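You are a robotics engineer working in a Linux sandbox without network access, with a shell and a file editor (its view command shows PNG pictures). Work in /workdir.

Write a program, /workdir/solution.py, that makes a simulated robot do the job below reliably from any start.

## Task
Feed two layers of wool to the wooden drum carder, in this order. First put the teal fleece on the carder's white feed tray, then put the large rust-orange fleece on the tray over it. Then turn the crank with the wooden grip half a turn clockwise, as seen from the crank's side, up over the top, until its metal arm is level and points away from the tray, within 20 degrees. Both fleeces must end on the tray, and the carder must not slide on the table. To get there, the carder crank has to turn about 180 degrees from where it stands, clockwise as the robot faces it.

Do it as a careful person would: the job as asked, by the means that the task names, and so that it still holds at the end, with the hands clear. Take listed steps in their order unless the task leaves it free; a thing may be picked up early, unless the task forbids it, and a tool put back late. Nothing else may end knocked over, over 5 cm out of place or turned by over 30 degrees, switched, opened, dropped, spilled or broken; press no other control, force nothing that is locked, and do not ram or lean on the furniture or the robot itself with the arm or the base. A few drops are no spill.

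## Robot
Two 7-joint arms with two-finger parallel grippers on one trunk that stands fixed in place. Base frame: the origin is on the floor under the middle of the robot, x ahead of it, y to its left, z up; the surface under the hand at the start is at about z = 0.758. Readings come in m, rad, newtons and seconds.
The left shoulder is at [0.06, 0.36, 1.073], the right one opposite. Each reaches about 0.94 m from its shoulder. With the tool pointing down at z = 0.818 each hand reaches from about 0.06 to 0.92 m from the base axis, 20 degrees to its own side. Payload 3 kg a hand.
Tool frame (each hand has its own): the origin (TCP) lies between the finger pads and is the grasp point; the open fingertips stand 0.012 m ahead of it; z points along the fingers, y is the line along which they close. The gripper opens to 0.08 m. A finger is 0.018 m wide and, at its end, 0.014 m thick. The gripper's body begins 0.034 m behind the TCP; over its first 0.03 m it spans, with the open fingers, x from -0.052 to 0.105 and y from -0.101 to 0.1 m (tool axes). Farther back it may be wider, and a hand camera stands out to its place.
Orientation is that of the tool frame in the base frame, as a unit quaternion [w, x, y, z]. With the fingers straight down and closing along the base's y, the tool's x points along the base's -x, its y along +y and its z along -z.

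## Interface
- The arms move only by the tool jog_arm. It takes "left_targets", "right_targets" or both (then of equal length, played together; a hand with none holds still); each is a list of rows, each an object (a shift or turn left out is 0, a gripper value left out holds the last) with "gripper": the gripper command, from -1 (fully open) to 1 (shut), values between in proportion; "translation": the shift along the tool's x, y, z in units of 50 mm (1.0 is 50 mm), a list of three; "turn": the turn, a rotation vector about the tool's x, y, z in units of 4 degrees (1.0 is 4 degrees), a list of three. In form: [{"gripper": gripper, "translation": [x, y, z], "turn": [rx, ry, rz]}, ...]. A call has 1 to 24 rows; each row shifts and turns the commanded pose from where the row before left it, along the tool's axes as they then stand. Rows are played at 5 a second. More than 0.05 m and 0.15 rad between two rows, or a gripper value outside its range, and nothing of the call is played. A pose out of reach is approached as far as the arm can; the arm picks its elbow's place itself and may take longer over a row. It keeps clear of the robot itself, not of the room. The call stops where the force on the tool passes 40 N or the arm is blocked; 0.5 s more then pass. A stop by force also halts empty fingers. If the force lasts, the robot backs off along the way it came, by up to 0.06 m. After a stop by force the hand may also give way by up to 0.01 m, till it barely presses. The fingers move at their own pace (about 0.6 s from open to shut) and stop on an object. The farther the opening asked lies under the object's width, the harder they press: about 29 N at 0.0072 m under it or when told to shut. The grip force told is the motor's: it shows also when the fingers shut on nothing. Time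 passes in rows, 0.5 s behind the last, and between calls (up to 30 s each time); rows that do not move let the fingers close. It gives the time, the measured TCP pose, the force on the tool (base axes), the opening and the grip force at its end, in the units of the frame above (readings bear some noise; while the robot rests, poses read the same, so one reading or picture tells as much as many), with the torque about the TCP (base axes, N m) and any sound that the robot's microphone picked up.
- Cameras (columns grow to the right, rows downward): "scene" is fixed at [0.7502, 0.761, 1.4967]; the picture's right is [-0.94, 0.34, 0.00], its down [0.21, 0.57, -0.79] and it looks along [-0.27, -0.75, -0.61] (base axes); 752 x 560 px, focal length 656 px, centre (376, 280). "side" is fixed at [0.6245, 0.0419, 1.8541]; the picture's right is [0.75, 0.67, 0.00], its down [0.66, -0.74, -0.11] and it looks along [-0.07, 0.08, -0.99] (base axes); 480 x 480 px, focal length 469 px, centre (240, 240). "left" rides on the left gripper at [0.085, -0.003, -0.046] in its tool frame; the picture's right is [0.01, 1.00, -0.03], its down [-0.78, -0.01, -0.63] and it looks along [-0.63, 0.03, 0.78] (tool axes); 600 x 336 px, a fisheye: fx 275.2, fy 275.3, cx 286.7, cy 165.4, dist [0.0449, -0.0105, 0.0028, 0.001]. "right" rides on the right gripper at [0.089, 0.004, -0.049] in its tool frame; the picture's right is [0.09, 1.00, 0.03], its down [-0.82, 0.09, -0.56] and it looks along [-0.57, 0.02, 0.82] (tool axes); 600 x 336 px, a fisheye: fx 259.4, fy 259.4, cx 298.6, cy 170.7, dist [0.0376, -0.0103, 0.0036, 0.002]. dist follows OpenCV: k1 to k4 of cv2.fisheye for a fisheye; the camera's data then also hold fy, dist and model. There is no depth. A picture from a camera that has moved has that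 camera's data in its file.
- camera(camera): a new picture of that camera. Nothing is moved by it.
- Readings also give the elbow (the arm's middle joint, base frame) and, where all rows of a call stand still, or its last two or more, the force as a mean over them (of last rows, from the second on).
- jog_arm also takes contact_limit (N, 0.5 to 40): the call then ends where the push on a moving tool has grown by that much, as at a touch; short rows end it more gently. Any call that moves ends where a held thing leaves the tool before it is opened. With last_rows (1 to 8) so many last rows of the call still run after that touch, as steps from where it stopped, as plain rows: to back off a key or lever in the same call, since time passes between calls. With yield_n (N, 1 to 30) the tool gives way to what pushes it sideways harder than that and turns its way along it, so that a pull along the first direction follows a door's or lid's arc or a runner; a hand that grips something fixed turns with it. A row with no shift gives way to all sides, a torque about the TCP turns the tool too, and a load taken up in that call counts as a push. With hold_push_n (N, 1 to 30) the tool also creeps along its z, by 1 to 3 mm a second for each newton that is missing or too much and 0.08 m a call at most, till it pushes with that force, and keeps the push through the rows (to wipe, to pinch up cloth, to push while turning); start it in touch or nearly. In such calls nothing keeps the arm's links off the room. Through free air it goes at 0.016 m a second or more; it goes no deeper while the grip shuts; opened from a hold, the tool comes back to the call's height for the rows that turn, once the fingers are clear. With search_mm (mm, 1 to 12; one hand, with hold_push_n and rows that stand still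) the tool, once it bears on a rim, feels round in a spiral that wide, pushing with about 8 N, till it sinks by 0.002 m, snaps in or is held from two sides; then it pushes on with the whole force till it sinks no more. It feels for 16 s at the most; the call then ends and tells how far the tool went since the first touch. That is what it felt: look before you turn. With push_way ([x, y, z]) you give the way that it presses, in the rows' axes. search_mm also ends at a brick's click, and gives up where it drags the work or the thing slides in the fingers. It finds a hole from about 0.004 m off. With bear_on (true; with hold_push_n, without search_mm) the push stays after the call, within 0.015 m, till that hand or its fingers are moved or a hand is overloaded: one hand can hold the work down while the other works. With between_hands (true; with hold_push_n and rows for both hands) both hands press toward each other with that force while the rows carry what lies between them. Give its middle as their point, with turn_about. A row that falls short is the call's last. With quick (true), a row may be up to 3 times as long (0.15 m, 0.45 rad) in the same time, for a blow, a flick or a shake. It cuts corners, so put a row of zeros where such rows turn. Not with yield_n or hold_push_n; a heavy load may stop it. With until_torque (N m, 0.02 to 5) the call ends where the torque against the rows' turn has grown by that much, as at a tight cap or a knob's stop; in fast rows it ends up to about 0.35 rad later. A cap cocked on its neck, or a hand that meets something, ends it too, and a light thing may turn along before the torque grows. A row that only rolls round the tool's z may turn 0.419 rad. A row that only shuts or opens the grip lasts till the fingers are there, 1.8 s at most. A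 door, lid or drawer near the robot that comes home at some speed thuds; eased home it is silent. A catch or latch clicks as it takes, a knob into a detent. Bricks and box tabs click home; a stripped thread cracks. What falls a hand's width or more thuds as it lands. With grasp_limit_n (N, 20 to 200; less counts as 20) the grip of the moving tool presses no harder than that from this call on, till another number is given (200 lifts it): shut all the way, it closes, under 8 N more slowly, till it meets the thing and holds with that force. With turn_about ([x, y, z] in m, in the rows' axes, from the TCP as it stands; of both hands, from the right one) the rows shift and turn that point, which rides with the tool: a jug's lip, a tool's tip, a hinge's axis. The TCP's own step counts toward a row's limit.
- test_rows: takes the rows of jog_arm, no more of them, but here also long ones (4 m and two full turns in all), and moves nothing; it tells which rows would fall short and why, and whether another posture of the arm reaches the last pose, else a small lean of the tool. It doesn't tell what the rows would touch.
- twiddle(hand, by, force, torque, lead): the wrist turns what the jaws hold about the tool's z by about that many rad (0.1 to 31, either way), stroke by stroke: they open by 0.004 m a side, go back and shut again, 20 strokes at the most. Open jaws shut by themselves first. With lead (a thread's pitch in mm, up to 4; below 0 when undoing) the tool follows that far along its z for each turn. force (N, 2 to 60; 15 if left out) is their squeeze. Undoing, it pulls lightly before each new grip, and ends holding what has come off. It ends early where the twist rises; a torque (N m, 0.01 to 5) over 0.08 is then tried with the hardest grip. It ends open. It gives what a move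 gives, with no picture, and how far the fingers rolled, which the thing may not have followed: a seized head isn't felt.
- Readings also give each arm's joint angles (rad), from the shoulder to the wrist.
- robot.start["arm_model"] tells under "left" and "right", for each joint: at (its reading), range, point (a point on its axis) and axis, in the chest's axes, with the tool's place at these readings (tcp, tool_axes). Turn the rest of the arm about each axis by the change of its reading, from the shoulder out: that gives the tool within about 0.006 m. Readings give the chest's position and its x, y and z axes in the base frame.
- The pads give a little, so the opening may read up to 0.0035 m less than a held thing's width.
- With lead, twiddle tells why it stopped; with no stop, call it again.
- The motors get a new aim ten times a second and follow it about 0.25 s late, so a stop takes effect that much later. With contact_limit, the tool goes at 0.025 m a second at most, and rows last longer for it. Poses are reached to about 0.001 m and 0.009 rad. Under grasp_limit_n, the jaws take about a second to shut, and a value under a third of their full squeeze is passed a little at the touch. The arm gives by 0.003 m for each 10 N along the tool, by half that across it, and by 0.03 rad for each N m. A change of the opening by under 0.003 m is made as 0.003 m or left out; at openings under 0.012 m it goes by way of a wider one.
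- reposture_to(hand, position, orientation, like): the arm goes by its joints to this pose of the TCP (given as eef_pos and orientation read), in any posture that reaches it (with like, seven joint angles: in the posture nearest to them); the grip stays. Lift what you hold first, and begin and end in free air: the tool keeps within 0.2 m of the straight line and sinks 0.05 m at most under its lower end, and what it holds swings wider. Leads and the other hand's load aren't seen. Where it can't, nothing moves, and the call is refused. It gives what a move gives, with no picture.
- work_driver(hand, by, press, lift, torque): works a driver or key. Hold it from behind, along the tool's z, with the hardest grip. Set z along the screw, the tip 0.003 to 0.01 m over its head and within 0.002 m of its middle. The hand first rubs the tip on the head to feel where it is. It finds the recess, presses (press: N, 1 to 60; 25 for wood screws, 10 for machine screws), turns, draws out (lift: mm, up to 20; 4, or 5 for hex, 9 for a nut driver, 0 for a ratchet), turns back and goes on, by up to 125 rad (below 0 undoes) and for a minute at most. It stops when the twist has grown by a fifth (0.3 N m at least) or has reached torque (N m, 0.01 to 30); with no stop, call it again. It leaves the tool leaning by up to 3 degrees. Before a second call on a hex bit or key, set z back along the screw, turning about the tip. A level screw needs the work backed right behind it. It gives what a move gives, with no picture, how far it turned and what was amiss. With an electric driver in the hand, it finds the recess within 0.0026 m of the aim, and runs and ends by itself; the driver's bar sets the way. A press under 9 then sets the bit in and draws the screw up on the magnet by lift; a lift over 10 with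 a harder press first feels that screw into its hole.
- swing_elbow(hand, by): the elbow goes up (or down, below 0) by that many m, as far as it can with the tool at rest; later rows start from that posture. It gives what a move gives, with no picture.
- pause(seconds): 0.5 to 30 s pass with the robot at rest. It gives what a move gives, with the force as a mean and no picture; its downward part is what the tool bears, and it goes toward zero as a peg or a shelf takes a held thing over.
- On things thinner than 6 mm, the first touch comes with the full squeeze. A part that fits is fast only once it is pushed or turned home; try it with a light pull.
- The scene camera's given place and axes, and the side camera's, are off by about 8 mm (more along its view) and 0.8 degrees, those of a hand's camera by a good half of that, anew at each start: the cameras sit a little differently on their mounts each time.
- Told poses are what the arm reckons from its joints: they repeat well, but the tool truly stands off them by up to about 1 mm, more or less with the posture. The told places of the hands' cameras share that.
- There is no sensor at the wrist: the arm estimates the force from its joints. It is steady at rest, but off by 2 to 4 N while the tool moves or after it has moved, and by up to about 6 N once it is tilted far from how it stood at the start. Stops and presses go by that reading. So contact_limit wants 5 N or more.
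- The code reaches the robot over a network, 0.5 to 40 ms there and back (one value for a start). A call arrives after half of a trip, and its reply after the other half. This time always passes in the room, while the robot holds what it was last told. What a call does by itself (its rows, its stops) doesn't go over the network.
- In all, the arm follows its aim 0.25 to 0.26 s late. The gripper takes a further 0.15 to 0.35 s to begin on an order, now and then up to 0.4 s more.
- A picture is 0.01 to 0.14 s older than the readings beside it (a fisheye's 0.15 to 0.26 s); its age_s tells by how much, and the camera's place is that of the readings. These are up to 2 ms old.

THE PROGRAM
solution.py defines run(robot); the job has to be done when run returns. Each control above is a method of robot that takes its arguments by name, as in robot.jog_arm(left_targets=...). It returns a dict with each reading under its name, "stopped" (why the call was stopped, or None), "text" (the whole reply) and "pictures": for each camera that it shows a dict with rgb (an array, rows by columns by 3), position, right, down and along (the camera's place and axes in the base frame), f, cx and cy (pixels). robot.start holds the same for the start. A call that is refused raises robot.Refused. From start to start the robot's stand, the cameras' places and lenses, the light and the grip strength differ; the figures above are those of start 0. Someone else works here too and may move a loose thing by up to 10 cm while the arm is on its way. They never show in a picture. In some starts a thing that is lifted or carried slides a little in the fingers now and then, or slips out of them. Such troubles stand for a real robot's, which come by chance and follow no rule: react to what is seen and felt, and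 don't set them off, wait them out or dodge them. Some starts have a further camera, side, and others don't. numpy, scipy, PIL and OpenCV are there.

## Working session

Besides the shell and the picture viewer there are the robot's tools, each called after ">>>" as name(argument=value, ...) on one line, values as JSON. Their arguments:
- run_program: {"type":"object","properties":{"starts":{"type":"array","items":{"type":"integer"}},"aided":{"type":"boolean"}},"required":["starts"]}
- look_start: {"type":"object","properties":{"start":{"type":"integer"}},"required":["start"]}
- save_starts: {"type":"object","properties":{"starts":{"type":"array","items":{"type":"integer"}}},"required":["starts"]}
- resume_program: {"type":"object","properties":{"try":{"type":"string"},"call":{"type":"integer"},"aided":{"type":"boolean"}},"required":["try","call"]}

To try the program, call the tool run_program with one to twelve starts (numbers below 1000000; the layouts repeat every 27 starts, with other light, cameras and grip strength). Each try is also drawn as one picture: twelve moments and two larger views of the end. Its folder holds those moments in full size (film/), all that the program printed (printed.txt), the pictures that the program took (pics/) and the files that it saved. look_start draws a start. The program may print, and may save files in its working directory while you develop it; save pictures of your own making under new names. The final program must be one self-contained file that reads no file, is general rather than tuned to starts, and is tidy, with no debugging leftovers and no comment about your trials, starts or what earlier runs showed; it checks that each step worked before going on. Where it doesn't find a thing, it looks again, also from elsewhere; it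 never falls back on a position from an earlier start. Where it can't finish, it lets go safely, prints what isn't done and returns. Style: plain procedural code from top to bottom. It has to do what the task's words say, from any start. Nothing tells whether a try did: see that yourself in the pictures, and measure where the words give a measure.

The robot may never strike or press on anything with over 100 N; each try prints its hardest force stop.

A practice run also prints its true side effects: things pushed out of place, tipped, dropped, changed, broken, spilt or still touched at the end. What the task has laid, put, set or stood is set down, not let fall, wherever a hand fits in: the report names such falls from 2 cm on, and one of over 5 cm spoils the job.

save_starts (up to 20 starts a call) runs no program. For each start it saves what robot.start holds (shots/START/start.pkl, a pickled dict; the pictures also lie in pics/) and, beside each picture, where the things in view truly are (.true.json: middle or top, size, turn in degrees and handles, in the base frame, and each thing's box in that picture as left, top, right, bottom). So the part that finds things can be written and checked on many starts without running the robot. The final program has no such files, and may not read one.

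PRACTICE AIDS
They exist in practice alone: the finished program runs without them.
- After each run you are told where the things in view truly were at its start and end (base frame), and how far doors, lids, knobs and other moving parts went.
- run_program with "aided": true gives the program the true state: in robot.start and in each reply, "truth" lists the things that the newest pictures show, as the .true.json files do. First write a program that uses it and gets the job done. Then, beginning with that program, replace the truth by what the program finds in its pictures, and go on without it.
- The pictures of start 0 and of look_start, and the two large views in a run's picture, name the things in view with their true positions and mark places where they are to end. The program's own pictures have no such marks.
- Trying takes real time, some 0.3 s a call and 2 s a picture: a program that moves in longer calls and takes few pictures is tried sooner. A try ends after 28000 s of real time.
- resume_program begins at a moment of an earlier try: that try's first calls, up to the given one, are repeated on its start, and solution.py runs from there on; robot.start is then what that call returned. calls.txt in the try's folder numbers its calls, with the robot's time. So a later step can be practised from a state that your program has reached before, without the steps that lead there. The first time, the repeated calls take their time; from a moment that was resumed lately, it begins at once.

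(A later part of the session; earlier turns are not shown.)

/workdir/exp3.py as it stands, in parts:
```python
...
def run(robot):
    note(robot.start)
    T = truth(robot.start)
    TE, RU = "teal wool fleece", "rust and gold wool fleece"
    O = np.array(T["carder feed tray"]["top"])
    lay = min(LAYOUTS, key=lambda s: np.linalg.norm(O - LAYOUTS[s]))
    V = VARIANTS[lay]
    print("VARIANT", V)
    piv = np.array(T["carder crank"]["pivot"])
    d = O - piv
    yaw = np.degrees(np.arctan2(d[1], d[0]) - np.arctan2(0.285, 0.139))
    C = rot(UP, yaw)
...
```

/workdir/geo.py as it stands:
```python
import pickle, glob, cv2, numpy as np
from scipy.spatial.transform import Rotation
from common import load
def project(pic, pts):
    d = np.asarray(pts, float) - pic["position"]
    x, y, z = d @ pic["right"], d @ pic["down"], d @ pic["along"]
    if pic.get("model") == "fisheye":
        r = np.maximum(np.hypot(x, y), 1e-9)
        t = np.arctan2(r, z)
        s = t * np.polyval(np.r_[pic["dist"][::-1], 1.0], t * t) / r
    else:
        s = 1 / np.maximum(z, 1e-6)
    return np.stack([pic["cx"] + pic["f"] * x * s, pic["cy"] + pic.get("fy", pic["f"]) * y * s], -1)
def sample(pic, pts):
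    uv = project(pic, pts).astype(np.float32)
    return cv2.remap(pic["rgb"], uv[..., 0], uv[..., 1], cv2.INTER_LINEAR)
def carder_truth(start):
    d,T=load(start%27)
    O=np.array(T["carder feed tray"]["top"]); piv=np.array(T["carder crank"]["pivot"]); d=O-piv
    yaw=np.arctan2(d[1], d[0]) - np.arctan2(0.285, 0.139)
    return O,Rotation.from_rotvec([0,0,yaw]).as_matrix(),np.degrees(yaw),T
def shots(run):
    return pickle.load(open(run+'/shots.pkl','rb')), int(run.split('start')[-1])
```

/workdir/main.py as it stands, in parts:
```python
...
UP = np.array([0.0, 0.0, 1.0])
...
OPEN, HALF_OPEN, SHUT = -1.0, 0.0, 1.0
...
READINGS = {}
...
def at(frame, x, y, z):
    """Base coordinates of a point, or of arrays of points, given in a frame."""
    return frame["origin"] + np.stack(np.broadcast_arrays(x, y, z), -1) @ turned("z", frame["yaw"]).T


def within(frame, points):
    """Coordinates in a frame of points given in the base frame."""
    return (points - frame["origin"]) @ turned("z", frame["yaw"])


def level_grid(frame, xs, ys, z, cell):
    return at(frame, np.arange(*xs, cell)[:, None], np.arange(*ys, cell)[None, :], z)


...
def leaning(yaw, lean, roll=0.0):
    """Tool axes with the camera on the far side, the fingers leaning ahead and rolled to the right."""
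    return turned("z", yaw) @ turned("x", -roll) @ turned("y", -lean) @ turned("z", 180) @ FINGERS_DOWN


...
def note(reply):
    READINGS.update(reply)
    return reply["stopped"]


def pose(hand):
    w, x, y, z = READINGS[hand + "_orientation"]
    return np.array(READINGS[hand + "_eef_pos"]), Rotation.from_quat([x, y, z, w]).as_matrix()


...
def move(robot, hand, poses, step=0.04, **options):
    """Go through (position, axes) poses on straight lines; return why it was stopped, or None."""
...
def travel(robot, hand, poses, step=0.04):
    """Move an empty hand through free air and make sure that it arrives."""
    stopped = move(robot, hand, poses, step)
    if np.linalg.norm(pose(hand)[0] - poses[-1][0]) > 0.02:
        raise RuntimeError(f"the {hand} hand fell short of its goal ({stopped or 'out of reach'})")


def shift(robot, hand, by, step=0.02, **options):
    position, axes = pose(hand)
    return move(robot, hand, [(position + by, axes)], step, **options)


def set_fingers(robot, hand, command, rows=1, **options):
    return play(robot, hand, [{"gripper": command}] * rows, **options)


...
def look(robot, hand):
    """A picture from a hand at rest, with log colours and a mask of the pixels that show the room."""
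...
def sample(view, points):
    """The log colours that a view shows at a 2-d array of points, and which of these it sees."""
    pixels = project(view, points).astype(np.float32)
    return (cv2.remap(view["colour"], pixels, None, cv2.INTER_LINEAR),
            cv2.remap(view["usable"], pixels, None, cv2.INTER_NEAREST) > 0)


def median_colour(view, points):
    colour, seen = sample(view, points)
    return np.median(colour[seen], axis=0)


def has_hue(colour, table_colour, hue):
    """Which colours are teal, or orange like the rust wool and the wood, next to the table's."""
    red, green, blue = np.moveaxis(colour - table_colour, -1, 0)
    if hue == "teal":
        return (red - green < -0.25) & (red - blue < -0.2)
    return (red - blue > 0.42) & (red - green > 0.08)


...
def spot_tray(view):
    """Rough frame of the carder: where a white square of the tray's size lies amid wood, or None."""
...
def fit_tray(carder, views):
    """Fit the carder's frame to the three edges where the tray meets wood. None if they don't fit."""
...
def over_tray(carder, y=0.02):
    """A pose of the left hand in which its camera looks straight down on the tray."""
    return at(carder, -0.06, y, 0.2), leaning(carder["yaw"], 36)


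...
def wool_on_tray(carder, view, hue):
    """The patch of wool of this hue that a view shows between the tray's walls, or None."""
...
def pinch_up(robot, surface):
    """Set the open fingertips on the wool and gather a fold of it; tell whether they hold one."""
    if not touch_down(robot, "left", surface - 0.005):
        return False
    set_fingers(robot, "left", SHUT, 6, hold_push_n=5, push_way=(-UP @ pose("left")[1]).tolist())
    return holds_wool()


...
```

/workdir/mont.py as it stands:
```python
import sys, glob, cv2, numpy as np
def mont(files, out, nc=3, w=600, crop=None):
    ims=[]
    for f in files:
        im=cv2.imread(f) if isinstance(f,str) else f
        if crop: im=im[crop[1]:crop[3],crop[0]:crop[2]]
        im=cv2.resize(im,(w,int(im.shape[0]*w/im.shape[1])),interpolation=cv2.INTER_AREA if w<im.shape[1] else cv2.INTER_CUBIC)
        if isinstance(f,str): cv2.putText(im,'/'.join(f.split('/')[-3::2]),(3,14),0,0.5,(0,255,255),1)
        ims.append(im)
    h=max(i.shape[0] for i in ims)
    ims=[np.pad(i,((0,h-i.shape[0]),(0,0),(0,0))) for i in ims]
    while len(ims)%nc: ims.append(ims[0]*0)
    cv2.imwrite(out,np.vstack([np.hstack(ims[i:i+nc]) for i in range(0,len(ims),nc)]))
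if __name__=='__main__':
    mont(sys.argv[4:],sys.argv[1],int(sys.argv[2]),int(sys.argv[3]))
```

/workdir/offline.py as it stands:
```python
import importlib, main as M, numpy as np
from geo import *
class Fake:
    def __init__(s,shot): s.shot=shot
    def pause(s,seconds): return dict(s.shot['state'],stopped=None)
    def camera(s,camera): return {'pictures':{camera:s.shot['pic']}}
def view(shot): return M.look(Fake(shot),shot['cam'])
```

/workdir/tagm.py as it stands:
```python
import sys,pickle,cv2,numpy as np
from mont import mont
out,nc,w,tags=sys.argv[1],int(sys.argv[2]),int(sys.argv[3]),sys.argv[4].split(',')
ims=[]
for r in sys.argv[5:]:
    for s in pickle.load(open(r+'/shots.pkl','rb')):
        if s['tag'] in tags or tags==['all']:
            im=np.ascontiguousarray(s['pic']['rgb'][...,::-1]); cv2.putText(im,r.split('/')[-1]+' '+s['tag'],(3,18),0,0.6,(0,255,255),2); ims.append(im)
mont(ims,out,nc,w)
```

View /workdir/v/a.png

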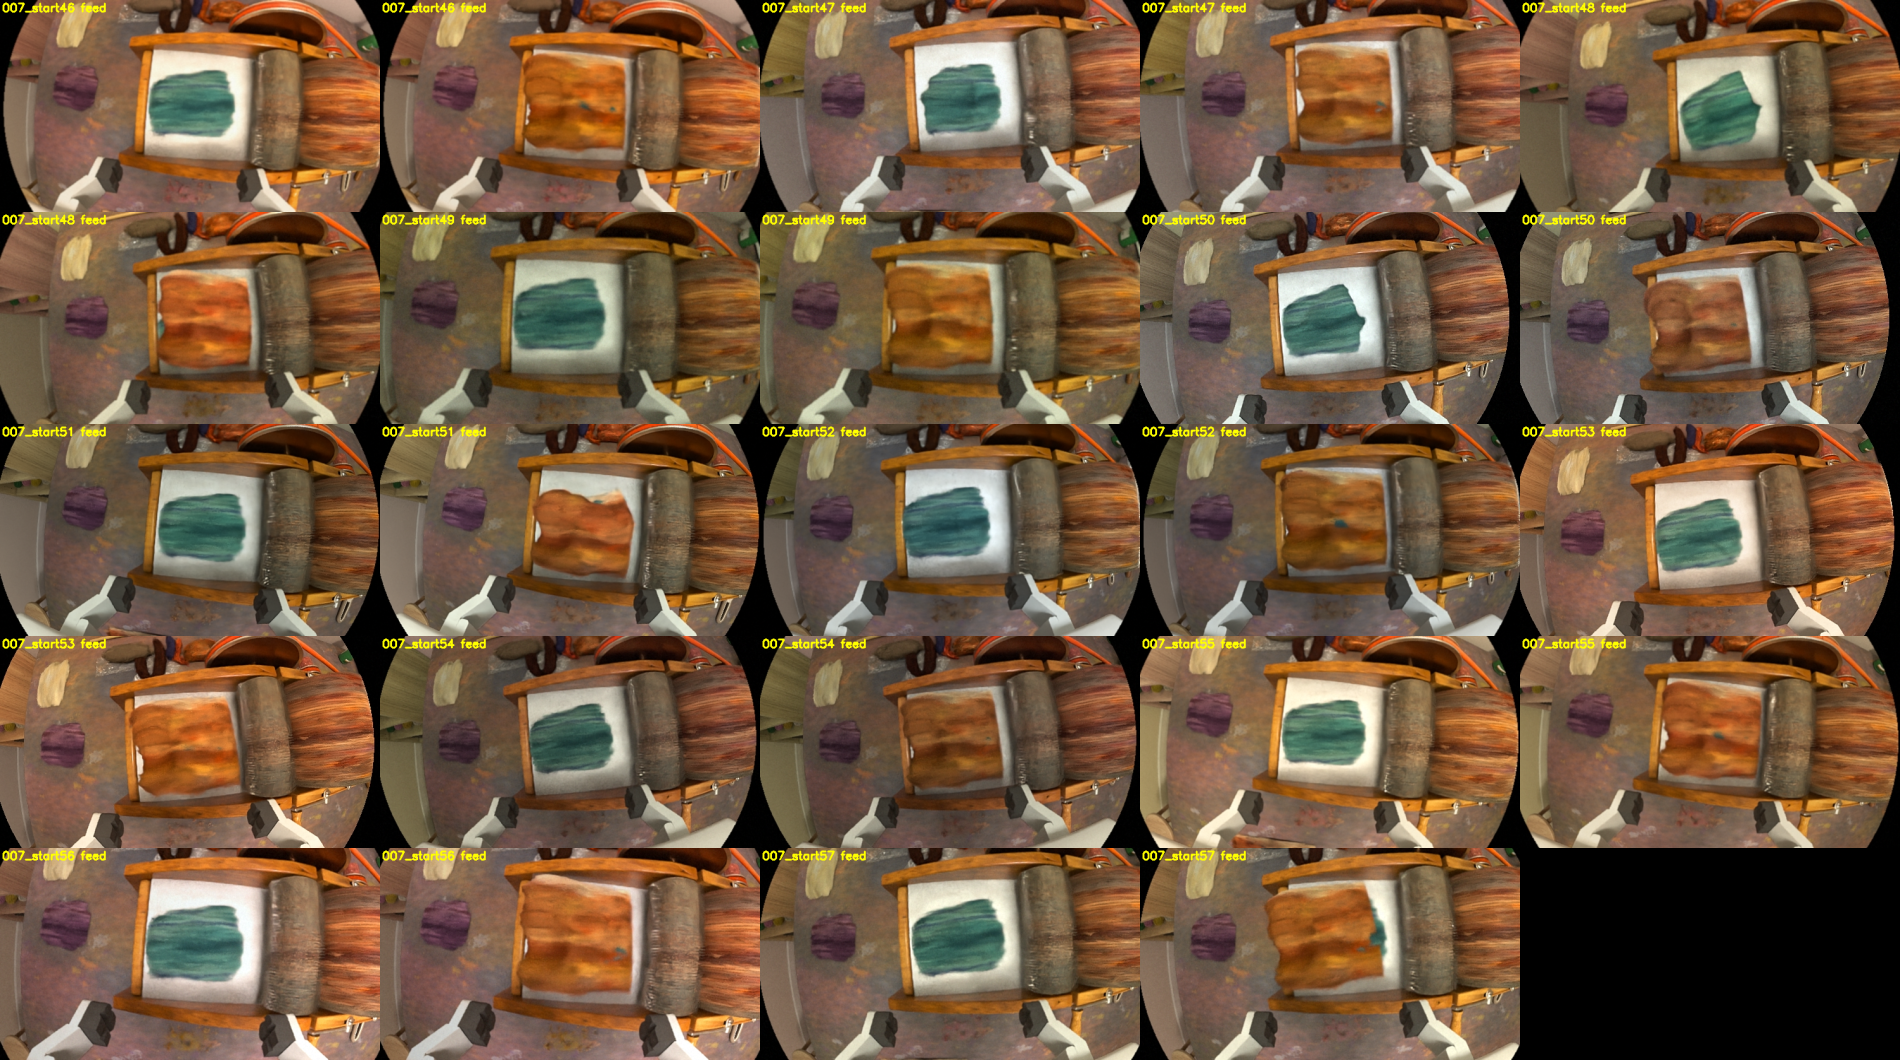

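```bash
cd /workdir && sed -n '30,42p' runs/007_start57/log.txt | cut -c1-130; ls runs/007_start57/film; cat > t7.py <<'E'
from offline import *
import sys
from mont import mont
run=sys.argv[1]
S,st=shots(run)
O,C,yaw,T=carder_truth(st); yaw+=0.17
c=dict(origin=O,yaw=yaw)
ims=[]
for s in [S[int(i)] for i in sys.argv[2:]]:
    v=view(s)
    tc=M.median_colour(v, M.level_grid(c, (-0.35, -0.15), (-0.6, 0.1), -M.TRAY_OVER_TABLE, 0.005))
    m=M.has_hue(v['colour'],tc,'orange')|(v['colour'][...,0]>np.log(235))
    im=np.ascontiguousarray(v['rgb'][...,::-1])
    cs,_=cv2.findContours(m.astype(np.uint8),cv2.RETR_LIST,cv2.CHAIN_APPROX_NONE)
    cv2.drawContours(im,cs,-1,(0,255,0),1); ims.append(im); print(np.exp(tc)-6)
mont(ims,'v/a.png',3,600)
E
python3 t7.py runs/007_start53 14 15 16 17 18 19
```

```text
39 t=54.8 feed>come_down_on>travel l [0.3428, 0.2103, 0.812] F[-0.3, -1.9, 1.3] w0.0797 g0.0  
41 PIC#9 feed>come_down_on []
42 t=59.0 feed>pinch_up>touch_down l [0.3434, 0.2102, 0.77] F[-0.9, -1.2, 2.6] w0.0797 g0.0 stopped in row 13 (left hand): the for
43 t=62.9 feed>pinch_up>set_fingers l [0.3432, 0.21, 0.7697] F[-1.0, -0.7, 5.0] w0.0041 g44.9  
44 t=68.4 feed>carry_to_tray l [0.7501, 0.1123, 1.071] F[-1.4, -0.8, 1.0] w0.0038 g45.0  
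45 t=69.9 feed>lay_along l [0.7571, 0.0494, 1.0127] F[-0.8, -1.3, -0.2] w0.0038 g45.4  
46 t=74.0 feed>lay_along l [0.7475, 0.1348, 0.9123] F[-2.3, -1.4, -0.1] w0.0038 g45.2  
47 t=76.1 feed>lay_along l [0.7474, 0.1449, 0.8801] F[-0.5, -2.0, 2.2] w0.0038 g44.9  
48 t=77.4 feed>lay_along>set_fingers l [0.7473, 0.1448, 0.8788] F[-0.3, -1.6, 0.6] w0.0398 g0.1  
49 t=78.8 feed>shift l [0.748, 0.1451, 0.9389] F[-1.1, -0.4, -1.5] w0.0398 g0.0  
50 t=79.9 feed>set_fingers l [0.748, 0.1451, 0.9386] F[-1.2, -0.2, -1.1] w0.0799 g0.1  
51 t=81.3 feed>travel l [0.6895, 0.1058, 1.0525] F[-0.6, -1.9, 0.2] w0.0799 g0.1  
53 PIC#10 feed []
00_0s.png
01_12s.png
02_22s.png
03_37s.png
04_49s.png
05_63s.png
06_74s.png
07_85s.png
08_98s.png
09_109s.png
10_123s.png
11_129s.png
[161.10164 132.20744 114.37172]
[157.8972   127.132385 108.51376 ]
[137.65208 108.24869  91.86571]
[165.56755 135.5051  116.19945]
[152.94493 123.96593 105.8626 ]
[162.50984 126.47096 107.50759]
```

View /workdir/v/a.png

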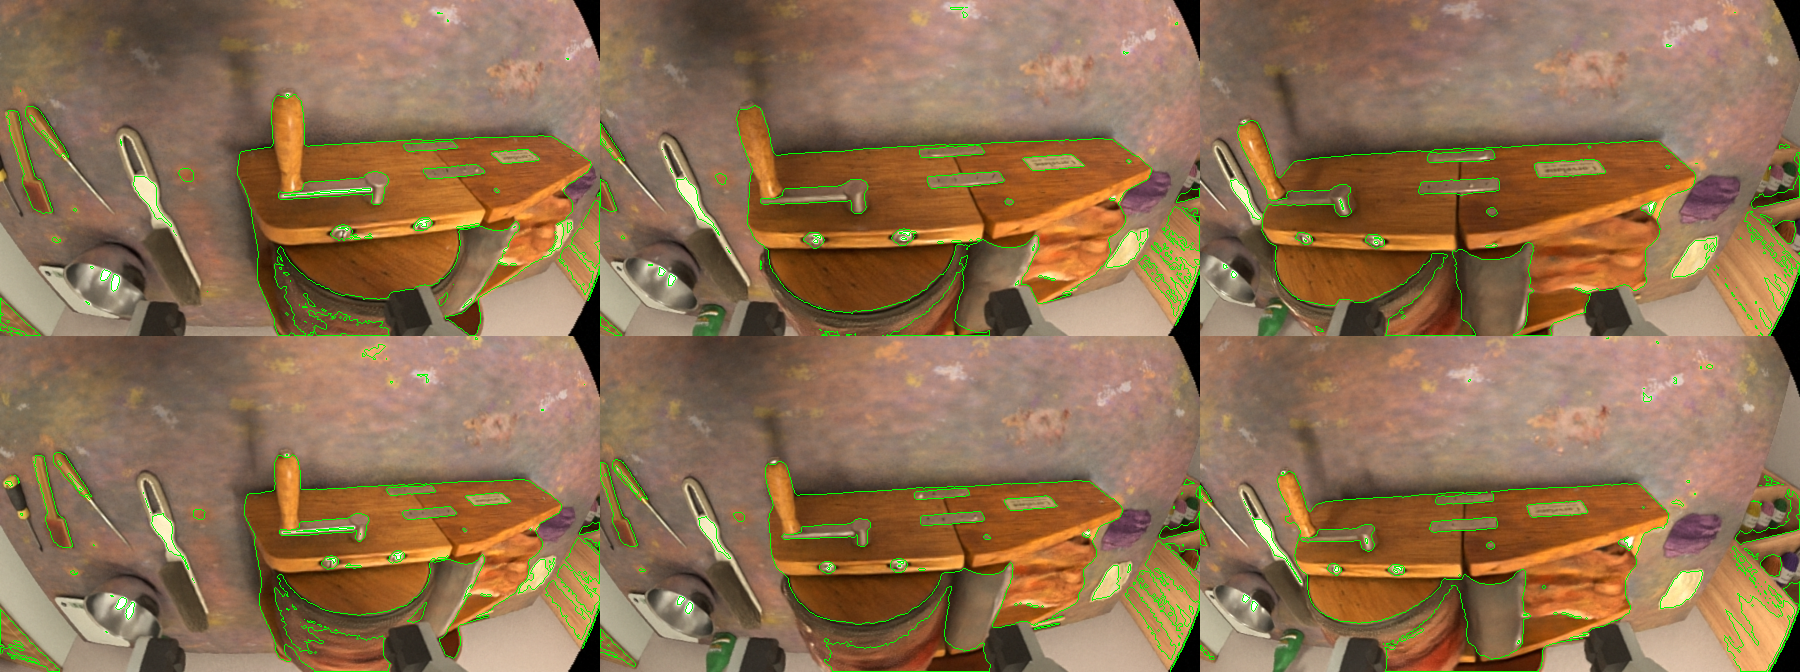

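```bash
cd /workdir && python3 - <<'E'
from mont import mont
import glob
fs=[]
for r in sorted(glob.glob('runs/007*'))+sorted(glob.glob('runs/006*')):
    L=[l for l in open(r+'/log.txt') if 'lay_along' in l]
    t0=float(L[0].split()[1][2:]); t1=float(L[-1].split()[1][2:])
    for f in sorted(glob.glob(r+'/film/*.png')):
        t=int(f.split('_')[-1][:-5])
        if t0-3<=t<=t1+1: fs.append(f); print(f,round(t-t0,1))
mont(fs,'v/a.png',5,380,crop=(0,150,400,520))
E
cat > ends.py <<'E'
import re,sys,numpy as np,glob
from offline import *
for run in sys.argv[1:]:
    S,st=shots(run)
    O,C,yaw,T=carder_truth(st); yaw+=0.17
    c=M.spot_tray(view(S[0])); vs=[]
    for s in S[1:3]:
        vs.append(view(s)); c=M.fit_tray(c,vs)
    print(st,np.round((c['origin']-O)@C*1000,1),round(c['yaw']-yaw,2))
E
python3 ends.py runs/007* runs/006*
```

```text
runs/007_start46/film/06_68s.png -2.0
runs/007_start47/film/06_74s.png 4.3
runs/007_start48/film/06_71s.png -1.3
runs/007_start49/film/06_66s.png -1.9
runs/007_start50/film/06_70s.png -1.6
runs/007_start51/film/06_73s.png -1.2
runs/007_start52/film/06_71s.png -1.6
runs/007_start53/film/05_79s.png 4.2
runs/007_start54/film/06_70s.png -1.4
runs/007_start55/film/06_72s.png -2.0
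runs/007_start56/film/06_78s.png 4.6
runs/007_start57/film/06_74s.png 4.1
runs/006_start40/film/06_71s.png -1.3
runs/006_start41/film/06_76s.png 4.3
runs/006_start42/film/06_78s.png 4.5
runs/006_start43/film/06_72s.png -1.3
runs/006_start44/film/05_76s.png 4.2
runs/006_start45/film/06_72s.png -1.9
46 [-4.   6.5 -5.3] 0.05
47 [1.8 0.5 1.1] 0.02
48 [ 2.4 -1.4  1.9] 0.3
49 [ 2.7  4.2 -4.1] 0.19
50 [-5.6  4.2  8.9] 0.25
51 [0.  2.2 5.2] -0.32
52 [0.9 8.  2.4] 0.18
53 [-5.3  2.9 11.6] -0.29
54 [ 2.9  3.4 -9.3] -0.11
55 [-7.   2.   2.3] 0.26
56 [-1.2  2.7 12.2] -0.3
57 [-5.7  1.9  4.2] -0.04
40 [-2.2  1.4  5.4] 0.04
41 [-2.2 -2.1 -6.5] -0.23
42 [-1.9  2.8  4.2] 0.18
43 [1.9 6.6 4.8] 0.05
44 [ 6.3  0.1 12.3] -0.01
45 [ 3.1  1.8 13.6] 0.16
```

View /workdir/v/a.png

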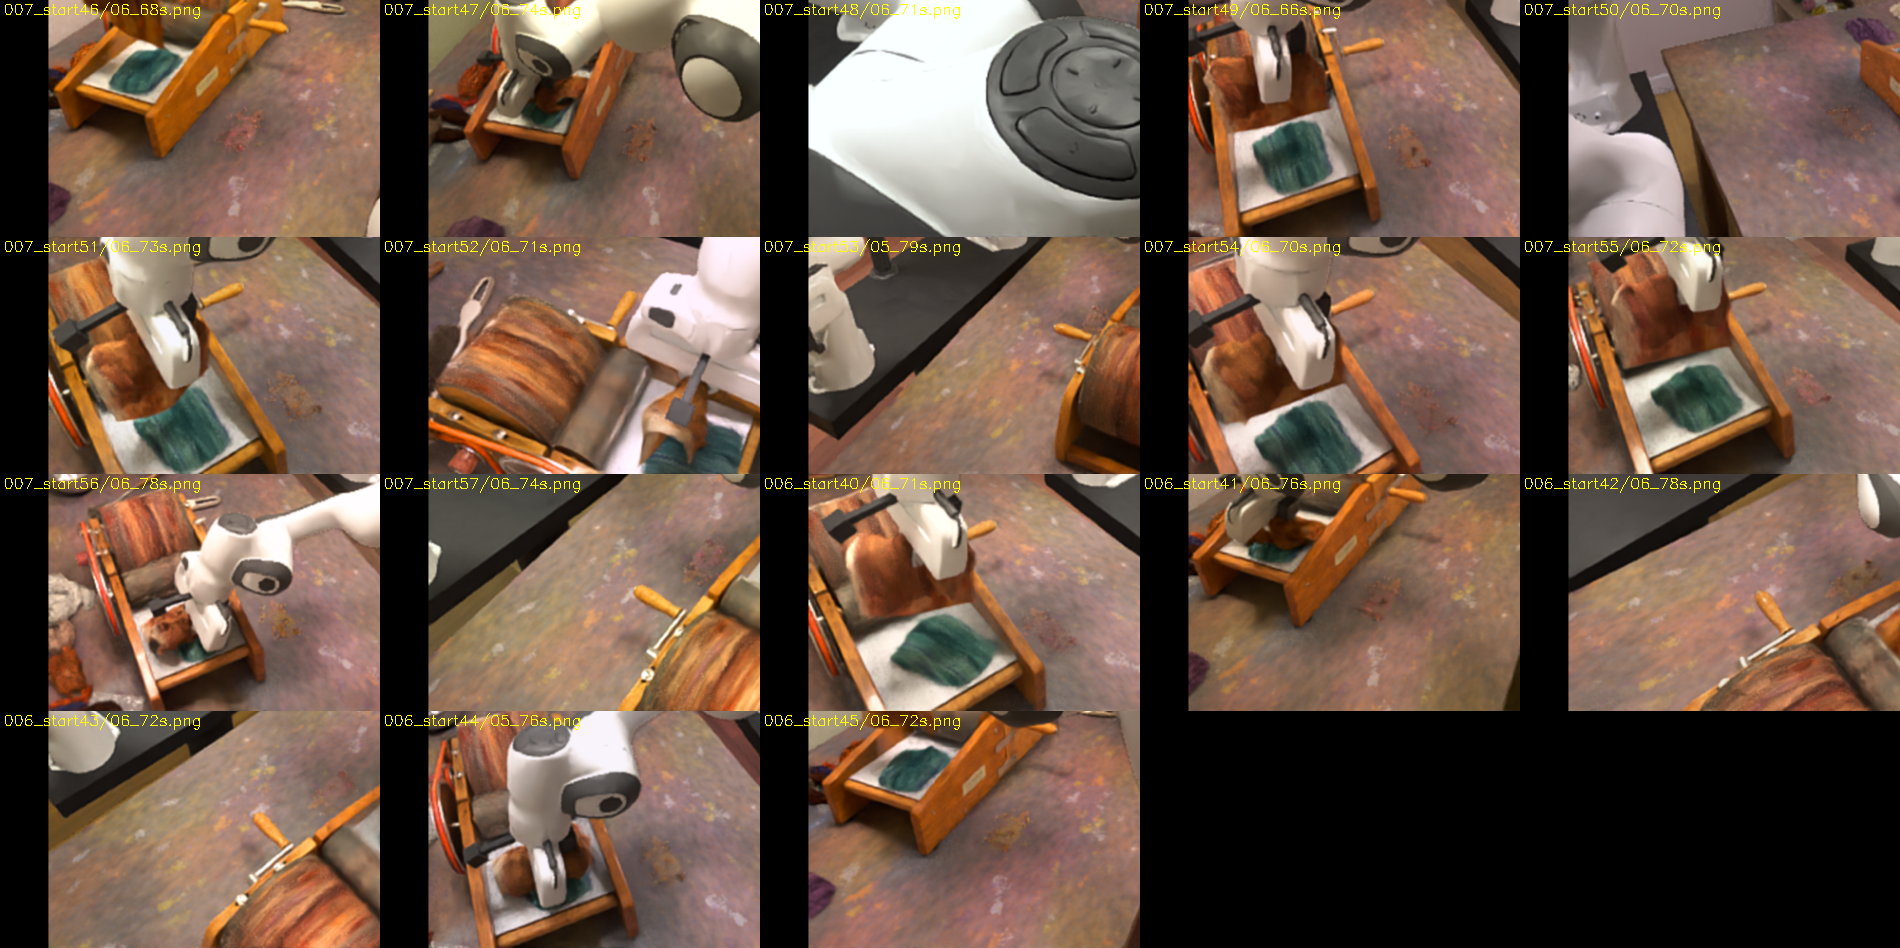

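```bash
cd /workdir && cat > rel.py <<'E'
import re,sys,numpy as np,glob
from offline import *
from mont import mont
ims=[]
for run in sys.argv[1:]:
    S,st=shots(run)
    O,C,yaw,T=carder_truth(st); yaw+=0.17
    ct=dict(origin=O,yaw=yaw)
    c=M.spot_tray(view(S[0])); vs=[]
    for s in S[1:3]:
        vs.append(view(s)); c=M.fit_tray(c,vs)
    A=open(run+'/log.txt').read().split('\n')
    P=lambda l:(np.array(eval(re.search(r' l (\[.*?\])',l)[1])),np.array(eval(re.search(r'F(\[.*?\])',l)[1])),re.search(r' g([\d.]+)',l)[1])
    L=[P(l) for l in A if 'lay_along' in l and ' l [' in l]
    pin=[P(l) for l in A if 'pinch_up>set' in l][-1][0]
    off=(pin-T['rust and gold wool fleece']['centre'])@C
    v=view([s for s in S if s['tag']=='feed'][-1])
    w=M.wool_on_tray(c,v,'orange'); q=M.within(c,w['cells'])
    edge=np.mean([q[np.abs(q[:,0]-x)<0.003,1].min() for x in (-0.05,-0.025,0,0.025,0.05)])
    print(st,'pinch',np.round(off[:2]*1000),'release',np.round(M.within(ct,L[-1][0])*1000),'dF',round(L[-2][1][2]-L[-1][1][2],1),'g',L[-2][2],'inner edge',round(edge*1000))
    im=np.ascontiguousarray(sample(v,M.level_grid(c,(-0.13,0.13),(-0.13,0.15),0.005,0.001))[...,::-1]); cv2.rectangle(im,(45,35),(215,225),(0,255,0),1); cv2.putText(im,str(st),(3,18),0,0.6,(0,255,255),2); ims.append(im)
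mont(ims,'v/a.png',6,280)
E
python3 rel.py runs/006* runs/007*
```

```text
40 pinch [ 5. 23.] release [-2. 53. 27.] dF 0.0 g 32.0 inner edge -78
41 pinch [ 0. 21.] release [-2. 51. 27.] dF 0.5 g 35.6 inner edge -76
42 pinch [ 5. 27.] release [-3. 55. 29.] dF 0.3 g 38.7 inner edge -78
43 pinch [ 7. 31.] release [ 1. 57. 28.] dF 0.0 g 13.4 inner edge -86
44 pinch [18. 20.] release [ 6. 52. 28.] dF 1.5 g 35.9 inner edge -78
45 pinch [12. 27.] release [ 3. 53. 29.] dF 0.7 g 37.1 inner edge -78
46 pinch [-2. 31.] release [-4. 59. 26.] dF 1.1 g 32.5 inner edge -84
47 pinch [ 8. 23.] release [ 2. 52. 27.] dF 1.1 g 40.7 inner edge -76
48 pinch [ 7. 22.] release [ 3. 51. 29.] dF 0.8 g 32.3 inner edge -78
49 pinch [ 6. 27.] release [ 3. 56. 27.] dF 0.1 g 23.9 inner edge -72
50 pinch [ 3. 29.] release [-5. 57. 28.] dF 1.3 g 42.8 inner edge -65
51 pinch [ 8. 26.] release [ 1. 54. 27.] dF 1.1 g 24.5 inner edge -74
52 pinch [ 7. 35.] release [ 0. 60. 28.] dF 0.2 g 26.1 inner edge -85
53 pinch [ 7. 30.] release [-5. 55. 27.] dF 0.1 g 34.9 inner edge -88
54 pinch [ 4. 26.] release [ 3. 56. 27.] dF 2.4 g 42.2 inner edge -72
55 pinch [-4. 29.] release [-8. 54. 27.] dF 0.2 g 43.5 inner edge -91
56 pinch [ 7. 25.] release [-1. 55. 28.] dF 0.7 g 30.2 inner edge -76
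57 pinch [ 0. 27.] release [-5. 54. 28.] dF 1.6 g 44.9 inner edge -50
```

View /workdir/v/a.png

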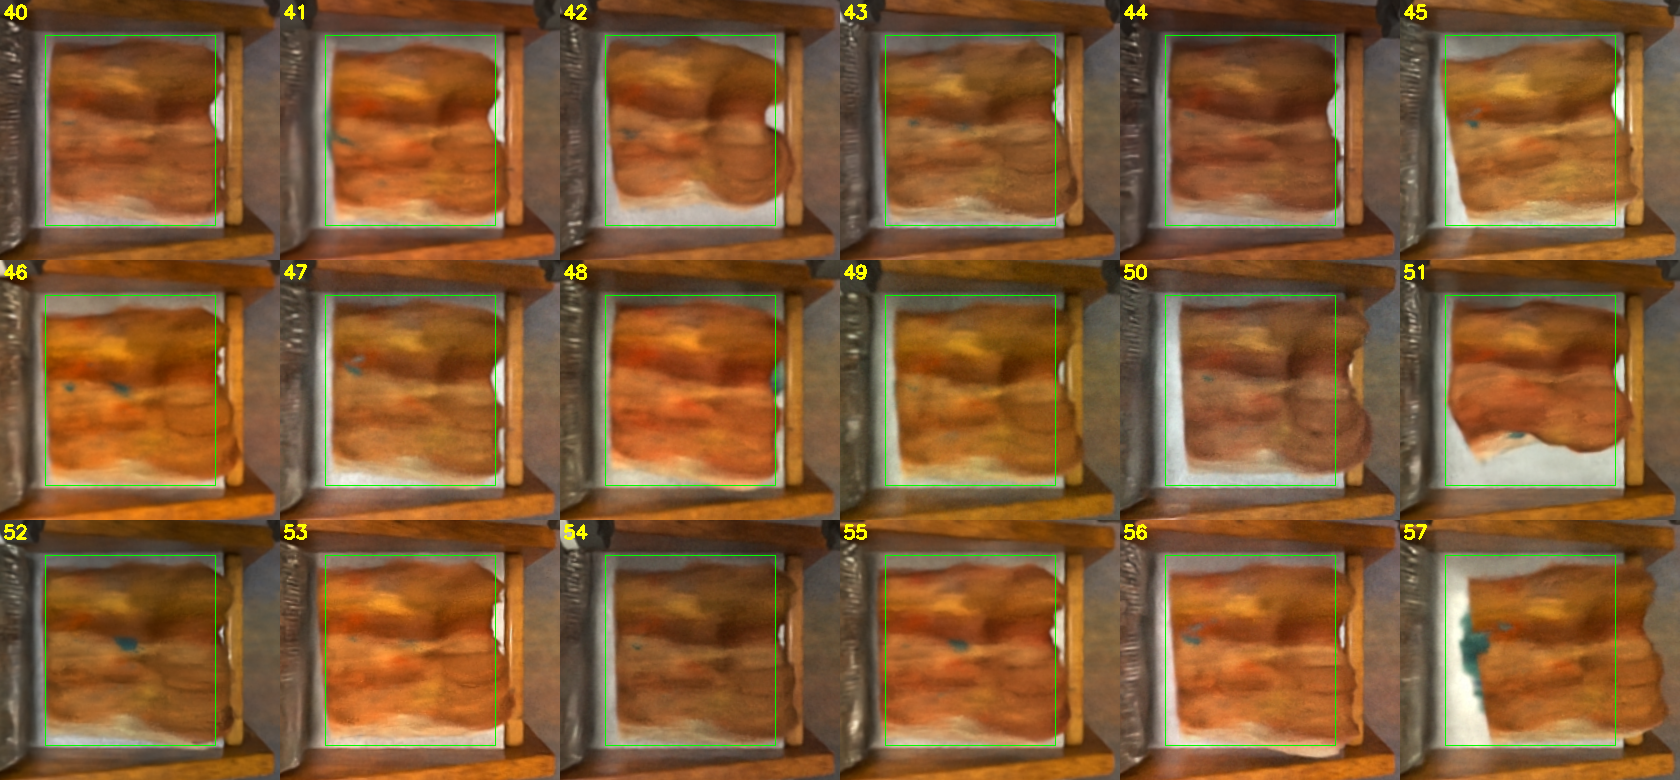

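```bash
cd /workdir && sed -n '50,55p' runs/007_start57/calls.txt | cut -c1-150; cat > exp4.py <<'E'

def fleeces(robot):
    r = robot.camera(camera="left")
    return [(t["name"][:4], np.round(within(CAR, np.array(t["centre"])) * 1000).tolist(), t.get("lies_open"), t.get("top_z")) for t in r["truth"] if t["name"][:4] in ("teal", "rust")]

def run(robot):
    global CAR
    note(robot.start)
    CAR = carder = {"origin": np.array([0.758, 0.092, 0.851]), "yaw": 6.2, "lean": 12}
    axes = leaning(6.2, 12)
    look(robot, "left"); print(fleeces(robot))
    travel(robot, "left", [(at(carder, 0, 0.03, 0.06), axes)])
    print(pinch_up(robot, 0.851), pose("left")[0], READINGS["left_gripper_width"]); look(robot, "left"); print(fleeces(robot))
    move(robot, "left", [(at(carder, 0, 0.03, 0.035), axes), (at(carder, 0, -0.005, 0.035), axes)], 0.008); look(robot, "left"); print(fleeces(robot))
    set_fingers(robot, "left", 0.25)
    shift(robot, "left", 0.06 * UP); set_fingers(robot, "left", OPEN)
    travel(robot, "left", [over_tray(carder)])
    look(robot, "left"); print(fleeces(robot))
    travel(robot, "left", [(at(carder, 0, 0.0, 0.06), axes)])
    print(pinch_up(robot, 0.851), pose("left")[0], READINGS["left_gripper_width"])
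    shift(robot, "left", 0.18 * UP)
    look(robot, "left"); print(fleeces(robot))
    shift(robot, "left", -0.165 * UP, 0.01)
    set_fingers(robot, "left", 0.25)
    shift(robot, "left", 0.06 * UP); set_fingers(robot, "left", OPEN)
    travel(robot, "left", [over_tray(carder)])
    look(robot, "left"); print(fleeces(robot))
    travel(robot, "left", [(at(carder, -0.36, 0, 0.28), leaning(6.2, 30))])
    p, R = pose("left")
    for x, y in ((0.24, 0.18), (0.27, 0.28), (0.3, 0.36), (0.34, 0.36), (0.25, -0.1), (0.25, -0.2), (0.35, -0.35), (0.45, -0.35), (0.42, 0.2), (0.5, 0.3)):
        out = []
        for lean in (-10, 0, 12, 25, 35):
            Q = leaning(0, lean)
            rows = [{"translation": ((np.array([x, y, 0.95]) - p) @ R / 0.05).tolist(), "turn": (np.degrees(Rotation.from_matrix(R.T @ Q).as_rotvec()) / 4).tolist()},
                    {"translation": (-0.18 * UP @ Q / 0.05).tolist()}]
            r = robot._r.test_rows(left_targets=rows)
            open("tests.txt", "a").write(f"{x} {y} {lean} {r['text'][:300]!r} {list(r)}\n")
E
cat main.py exp4.py devtail.py > solution.py
```

```text
50 79.9 s jog_arm
51 81.3 s jog_arm
52 82.3 s pause
53 82.4 s camera
54 85.1 s jog_arm
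55 87.7 s jog_arm
```

>>> resume_program(try="007_start57", call=53, aided=true)

```text
start 57: the program ran to its end; ended at 125 s after 86 calls; force stops 0; side effects: none; picture: runs/008_start57/film.png
truly, at the start (base frame, m): teal wool fleece middle [0.375, -0.085, 0.756], its own corners [[0.299, -0.017, 0.756], [0.328, -0.175, 0.756], [0.451, -0.153, 0.756], [0.422, 0.005, 0.756]], 100% lying open; carder feed tray top [0.758, 0.092, 0.851], turned -84.0 degrees; rust and gold wool fleece middle [0.346, 0.184, 0.756], its own corners [[0.24, 0.302, 0.756], [0.267, 0.045, 0.756], [0.452, 0.065, 0.756], [0.425, 0.322, 0.756]], 100% lying open; carder crank middle [0.647, -0.181, 0.888], turned to -130.0 degrees (shut 0.0, open 360.0); small carding roller middle [0.813, -0.033, 0.899], turned to 34.9 degrees (shut 0.0, open 360.0); wooden crank grip middle [0.584, -0.128, 0.888], turned to -0.0 degrees (shut 0.0, open 360.0); drum carder middle [0.784, -0.051, 0.871], turned -84.0 degrees; carding drum middle [0.789, -0.19, 0.887], turned to -130.0 degrees (shut 0.0, open 360.0)
truly, at the end (base frame, m): teal wool fleece middle [0.761, 0.05, 0.854], its own corners [[0.684, 0.117, 0.854], [0.716, -0.039, 0.854], [0.837, -0.017, 0.854], [0.808, 0.138, 0.854]], 100% lying open; carder feed tray top [0.758, 0.092, 0.851], turned -84.0 degrees; rust and gold wool fleece middle [0.756, 0.091, 0.863], its own corners [[0.668, 0.05, 0.854], [0.688, -0.012, 0.854], [0.863, 0.03, 0.854], [0.845, 0.074, 0.854]], 61% lying open; carder crank middle [0.647, -0.181, 0.882], turned to -144.1 degrees (shut 0.0, open 360.0); wooden crank grip middle [0.584, -0.13, 0.867], turned to 0.0 degrees (shut 0.0, open 360.0)
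truly, parts that move: carder crank turns from 0 (shut) to 360 (open) degrees: -130 at the start, -144.1 to -130 on the way, -144.1 at the end; small carding roller turns from 0 (shut) to 360 (open) degrees: 34.9 at the start, 34.9 to 38.7 on the way, 38.7 at the end; wooden crank grip turns from 0 (shut) to 360 (open) degrees: -0 at the start, -0 to -0 on the way, 0 at the end; carding drum turns from 0 (shut) to 360 (open) degrees: -130 at the start, -144.1 to -130 on the way, -144.1 at the end; idler pulley turns from 0 (shut) to 360 (open) degrees: 124.7 at the start, 124.7 to 138.2 on the way, 138.2 at the end
[('teal', [-2.0, 8.0, 3.0], 1.0, 0.855), ('rust', [-4.0, 41.0, 14.0], 0.63, 0.888)]
True [0.755  0.1225 0.8715] 0.0082
[('teal', [-1.0, 13.0, 6.0], 0.71, 0.879), ('rust', [-2.0, 35.0, 19.0], 0.45, 0.899)]
[('teal', [1.0, -18.0, 11.0], 0.7, 0.891), ('rust', [-2.0, 3.0, 25.0], 0.42, 0.91)]
[('teal', [-2.0, -42.0, 3.0], 1.0, 0.856), ('rust', [-2.0, -1.0, 12.0], 0.61, 0.879)]
False [0.7574 0.0924 0.8848] 0.0
[('teal', [-2.0, -42.0, 3.0], 1.0, 0.855), ('rust', [-2.0, -1.0, 12.0], 0.61, 0.879)]
[('teal', [-2.0, -42.0, 3.0], 1.0, 0.855), ('rust', [-2.0, -1.0, 12.0], 0.61, 0.879)]
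clock 124.6 calls 36 pics 12
```

```bash
cd /workdir && cut -c1-170 runs/008_start57/tests.txt | grep -v "would reach\|All rows\|all rows" | head -30; head -1 runs/008_start57/tests.txt; wc -l runs/008_start57/tests.txt; python3 tagm.py v/a.png 4 450 ,fleeces runs/008_start57
```

```text
0.24 0.18 -10 'left hand would fall short: row 2 (row 2: joint 4 at its end (1 is at the shoulder); short by 0.028 m and 0.0 rad; another posture of the arm reaches the l
0.24 0.18 0 'left hand would fall short: row 2 (row 2: joint 2, 4 at its end (1 is at the shoulder); short by 0.113 m and 0.0 rad; another posture of the arm reaches the 
0.24 0.18 12 "left hand would fall short: row 1, 2 (row 1: the arm would meet the robot's body; short by 0.031 m and 0.035 rad; another posture of the arm reaches the las
0.24 0.18 25 "left hand would fall short: row 1, 2 (row 1: the arm would meet the robot's body; short by 0.058 m and 0.017 rad; another posture of the arm reaches the las
0.24 0.18 35 'left hand would fall short: row 1, 2 (row 1: joint 4 at its end (1 is at the shoulder); short by 0.073 m and 0.035 rad; another posture of the arm reaches t
0.27 0.28 -10 'left hand would fall short: row 2 (row 2: joint 4, 7 at its end (1 is at the shoulder); short by 0.101 m and 0.0 rad; another posture of the arm reaches th
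0.27 0.28 0 'left hand would fall short: row 1, 2 (row 1: joint 2, 4 at its end (1 is at the shoulder); short by 0.024 m and 0.035 rad; another posture of the arm reaches
0.27 0.28 12 "left hand would fall short: row 1, 2 (row 1: the arm would meet the robot's body; short by 0.082 m and 0.087 rad; another posture of the arm reaches the las
0.27 0.28 25 "left hand would fall short: row 1, 2 (row 1: the arm would meet the robot's body; short by 0.112 m and 0.052 rad; another posture of the arm reaches the las
0.27 0.28 35 "left hand would fall short: row 1, 2 (row 1: the arm would meet the robot's body; short by 0.129 m and 0.052 rad; no clear posture reaches the last pose fro
0.3 0.36 -10 "left hand would fall short: row 2 (row 2: the arm would meet the robot's body; short by 0.111 m and 0.0 rad; another posture of the arm reaches the last pos
0.3 0.36 0 "left hand would fall short: row 1, 2 (row 1: the arm would meet the robot's body; short by 0.033 m and 0.052 rad; another posture of the arm reaches the last 
0.3 0.36 12 "left hand would fall short: row 1, 2 (row 1: the arm would meet the robot's body; short by 0.111 m and 0.105 rad; another posture of the arm reaches the last
0.3 0.36 25 "left hand would fall short: row 1, 2 (row 1: the arm would meet the robot's body; short by 0.15 m and 0.052 rad; another posture of the arm reaches the last 
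0.3 0.36 35 'left hand would fall short: row 1, 2 (row 1: joint 4 at its end (1 is at the shoulder); short by 0.168 m and 0.07 rad; no clear posture reaches the last pose
0.34 0.36 -10 'every row is in reach' ['stopped', 'text', 'every row is in reach', 'truth', 'pictures']
0.34 0.36 0 "left hand would fall short: row 2 (row 2: the arm would meet the robot's body; short by 0.097 m and 0.0 rad; another posture of the arm reaches the last pose
0.34 0.36 12 "left hand would fall short: row 1, 2 (row 1: the arm would meet the robot's body; short by 0.069 m and 0.052 rad; another posture of the arm reaches the las
0.34 0.36 25 "left hand would fall short: row 1, 2 (row 1: the arm would meet the robot's body; short by 0.125 m and 0.052 rad; another posture of the arm reaches the las
0.34 0.36 35 "left hand would fall short: row 1, 2 (row 1: the arm would meet the robot's body; short by 0.149 m and 0.052 rad; no clear posture reaches the last pose fro
0.25 -0.1 -10 'every row is in reach' ['stopped', 'text', 'every row is in reach', 'truth', 'pictures']
0.25 -0.1 0 'every row is in reach' ['stopped', 'text', 'every row is in reach', 'truth', 'pictures']
0.25 -0.1 12 'every row is in reach' ['stopped', 'text', 'every row is in reach', 'truth', 'pictures']
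0.25 -0.1 25 'every row is in reach' ['stopped', 'text', 'every row is in reach', 'truth', 'pictures']
0.25 -0.1 35 'every row is in reach' ['stopped', 'text', 'every row is in reach', 'truth', 'pictures']
0.25 -0.2 -10 'every row is in reach' ['stopped', 'text', 'every row is in reach', 'truth', 'pictures']
0.25 -0.2 0 'every row is in reach' ['stopped', 'text', 'every row is in reach', 'truth', 'pictures']
0.25 -0.2 12 'every row is in reach' ['stopped', 'text', 'every row is in reach', 'truth', 'pictures']
0.25 -0.2 25 'left hand would fall short: row 2 (row 2: the arm would meet the other arm; short by 0.12 m and 0.0 rad; another posture of the arm reaches the last pose)' 
0.25 -0.2 35 'left hand would fall short: row 1, 2 (row 1: the arm would meet the other arm; short by 0.012 m and 0.0 rad; another posture of the arm reaches the last pos
0.24 0.18 -10 'left hand would fall short: row 2 (row 2: joint 4 at its end (1 is at the shoulder); short by 0.028 m and 0.0 rad; another posture of the arm reaches the last pose)' ['stopped', 'text', 'left hand would fall short', 'truth', 'pictures']
50 runs/008_start57/tests.txt
```

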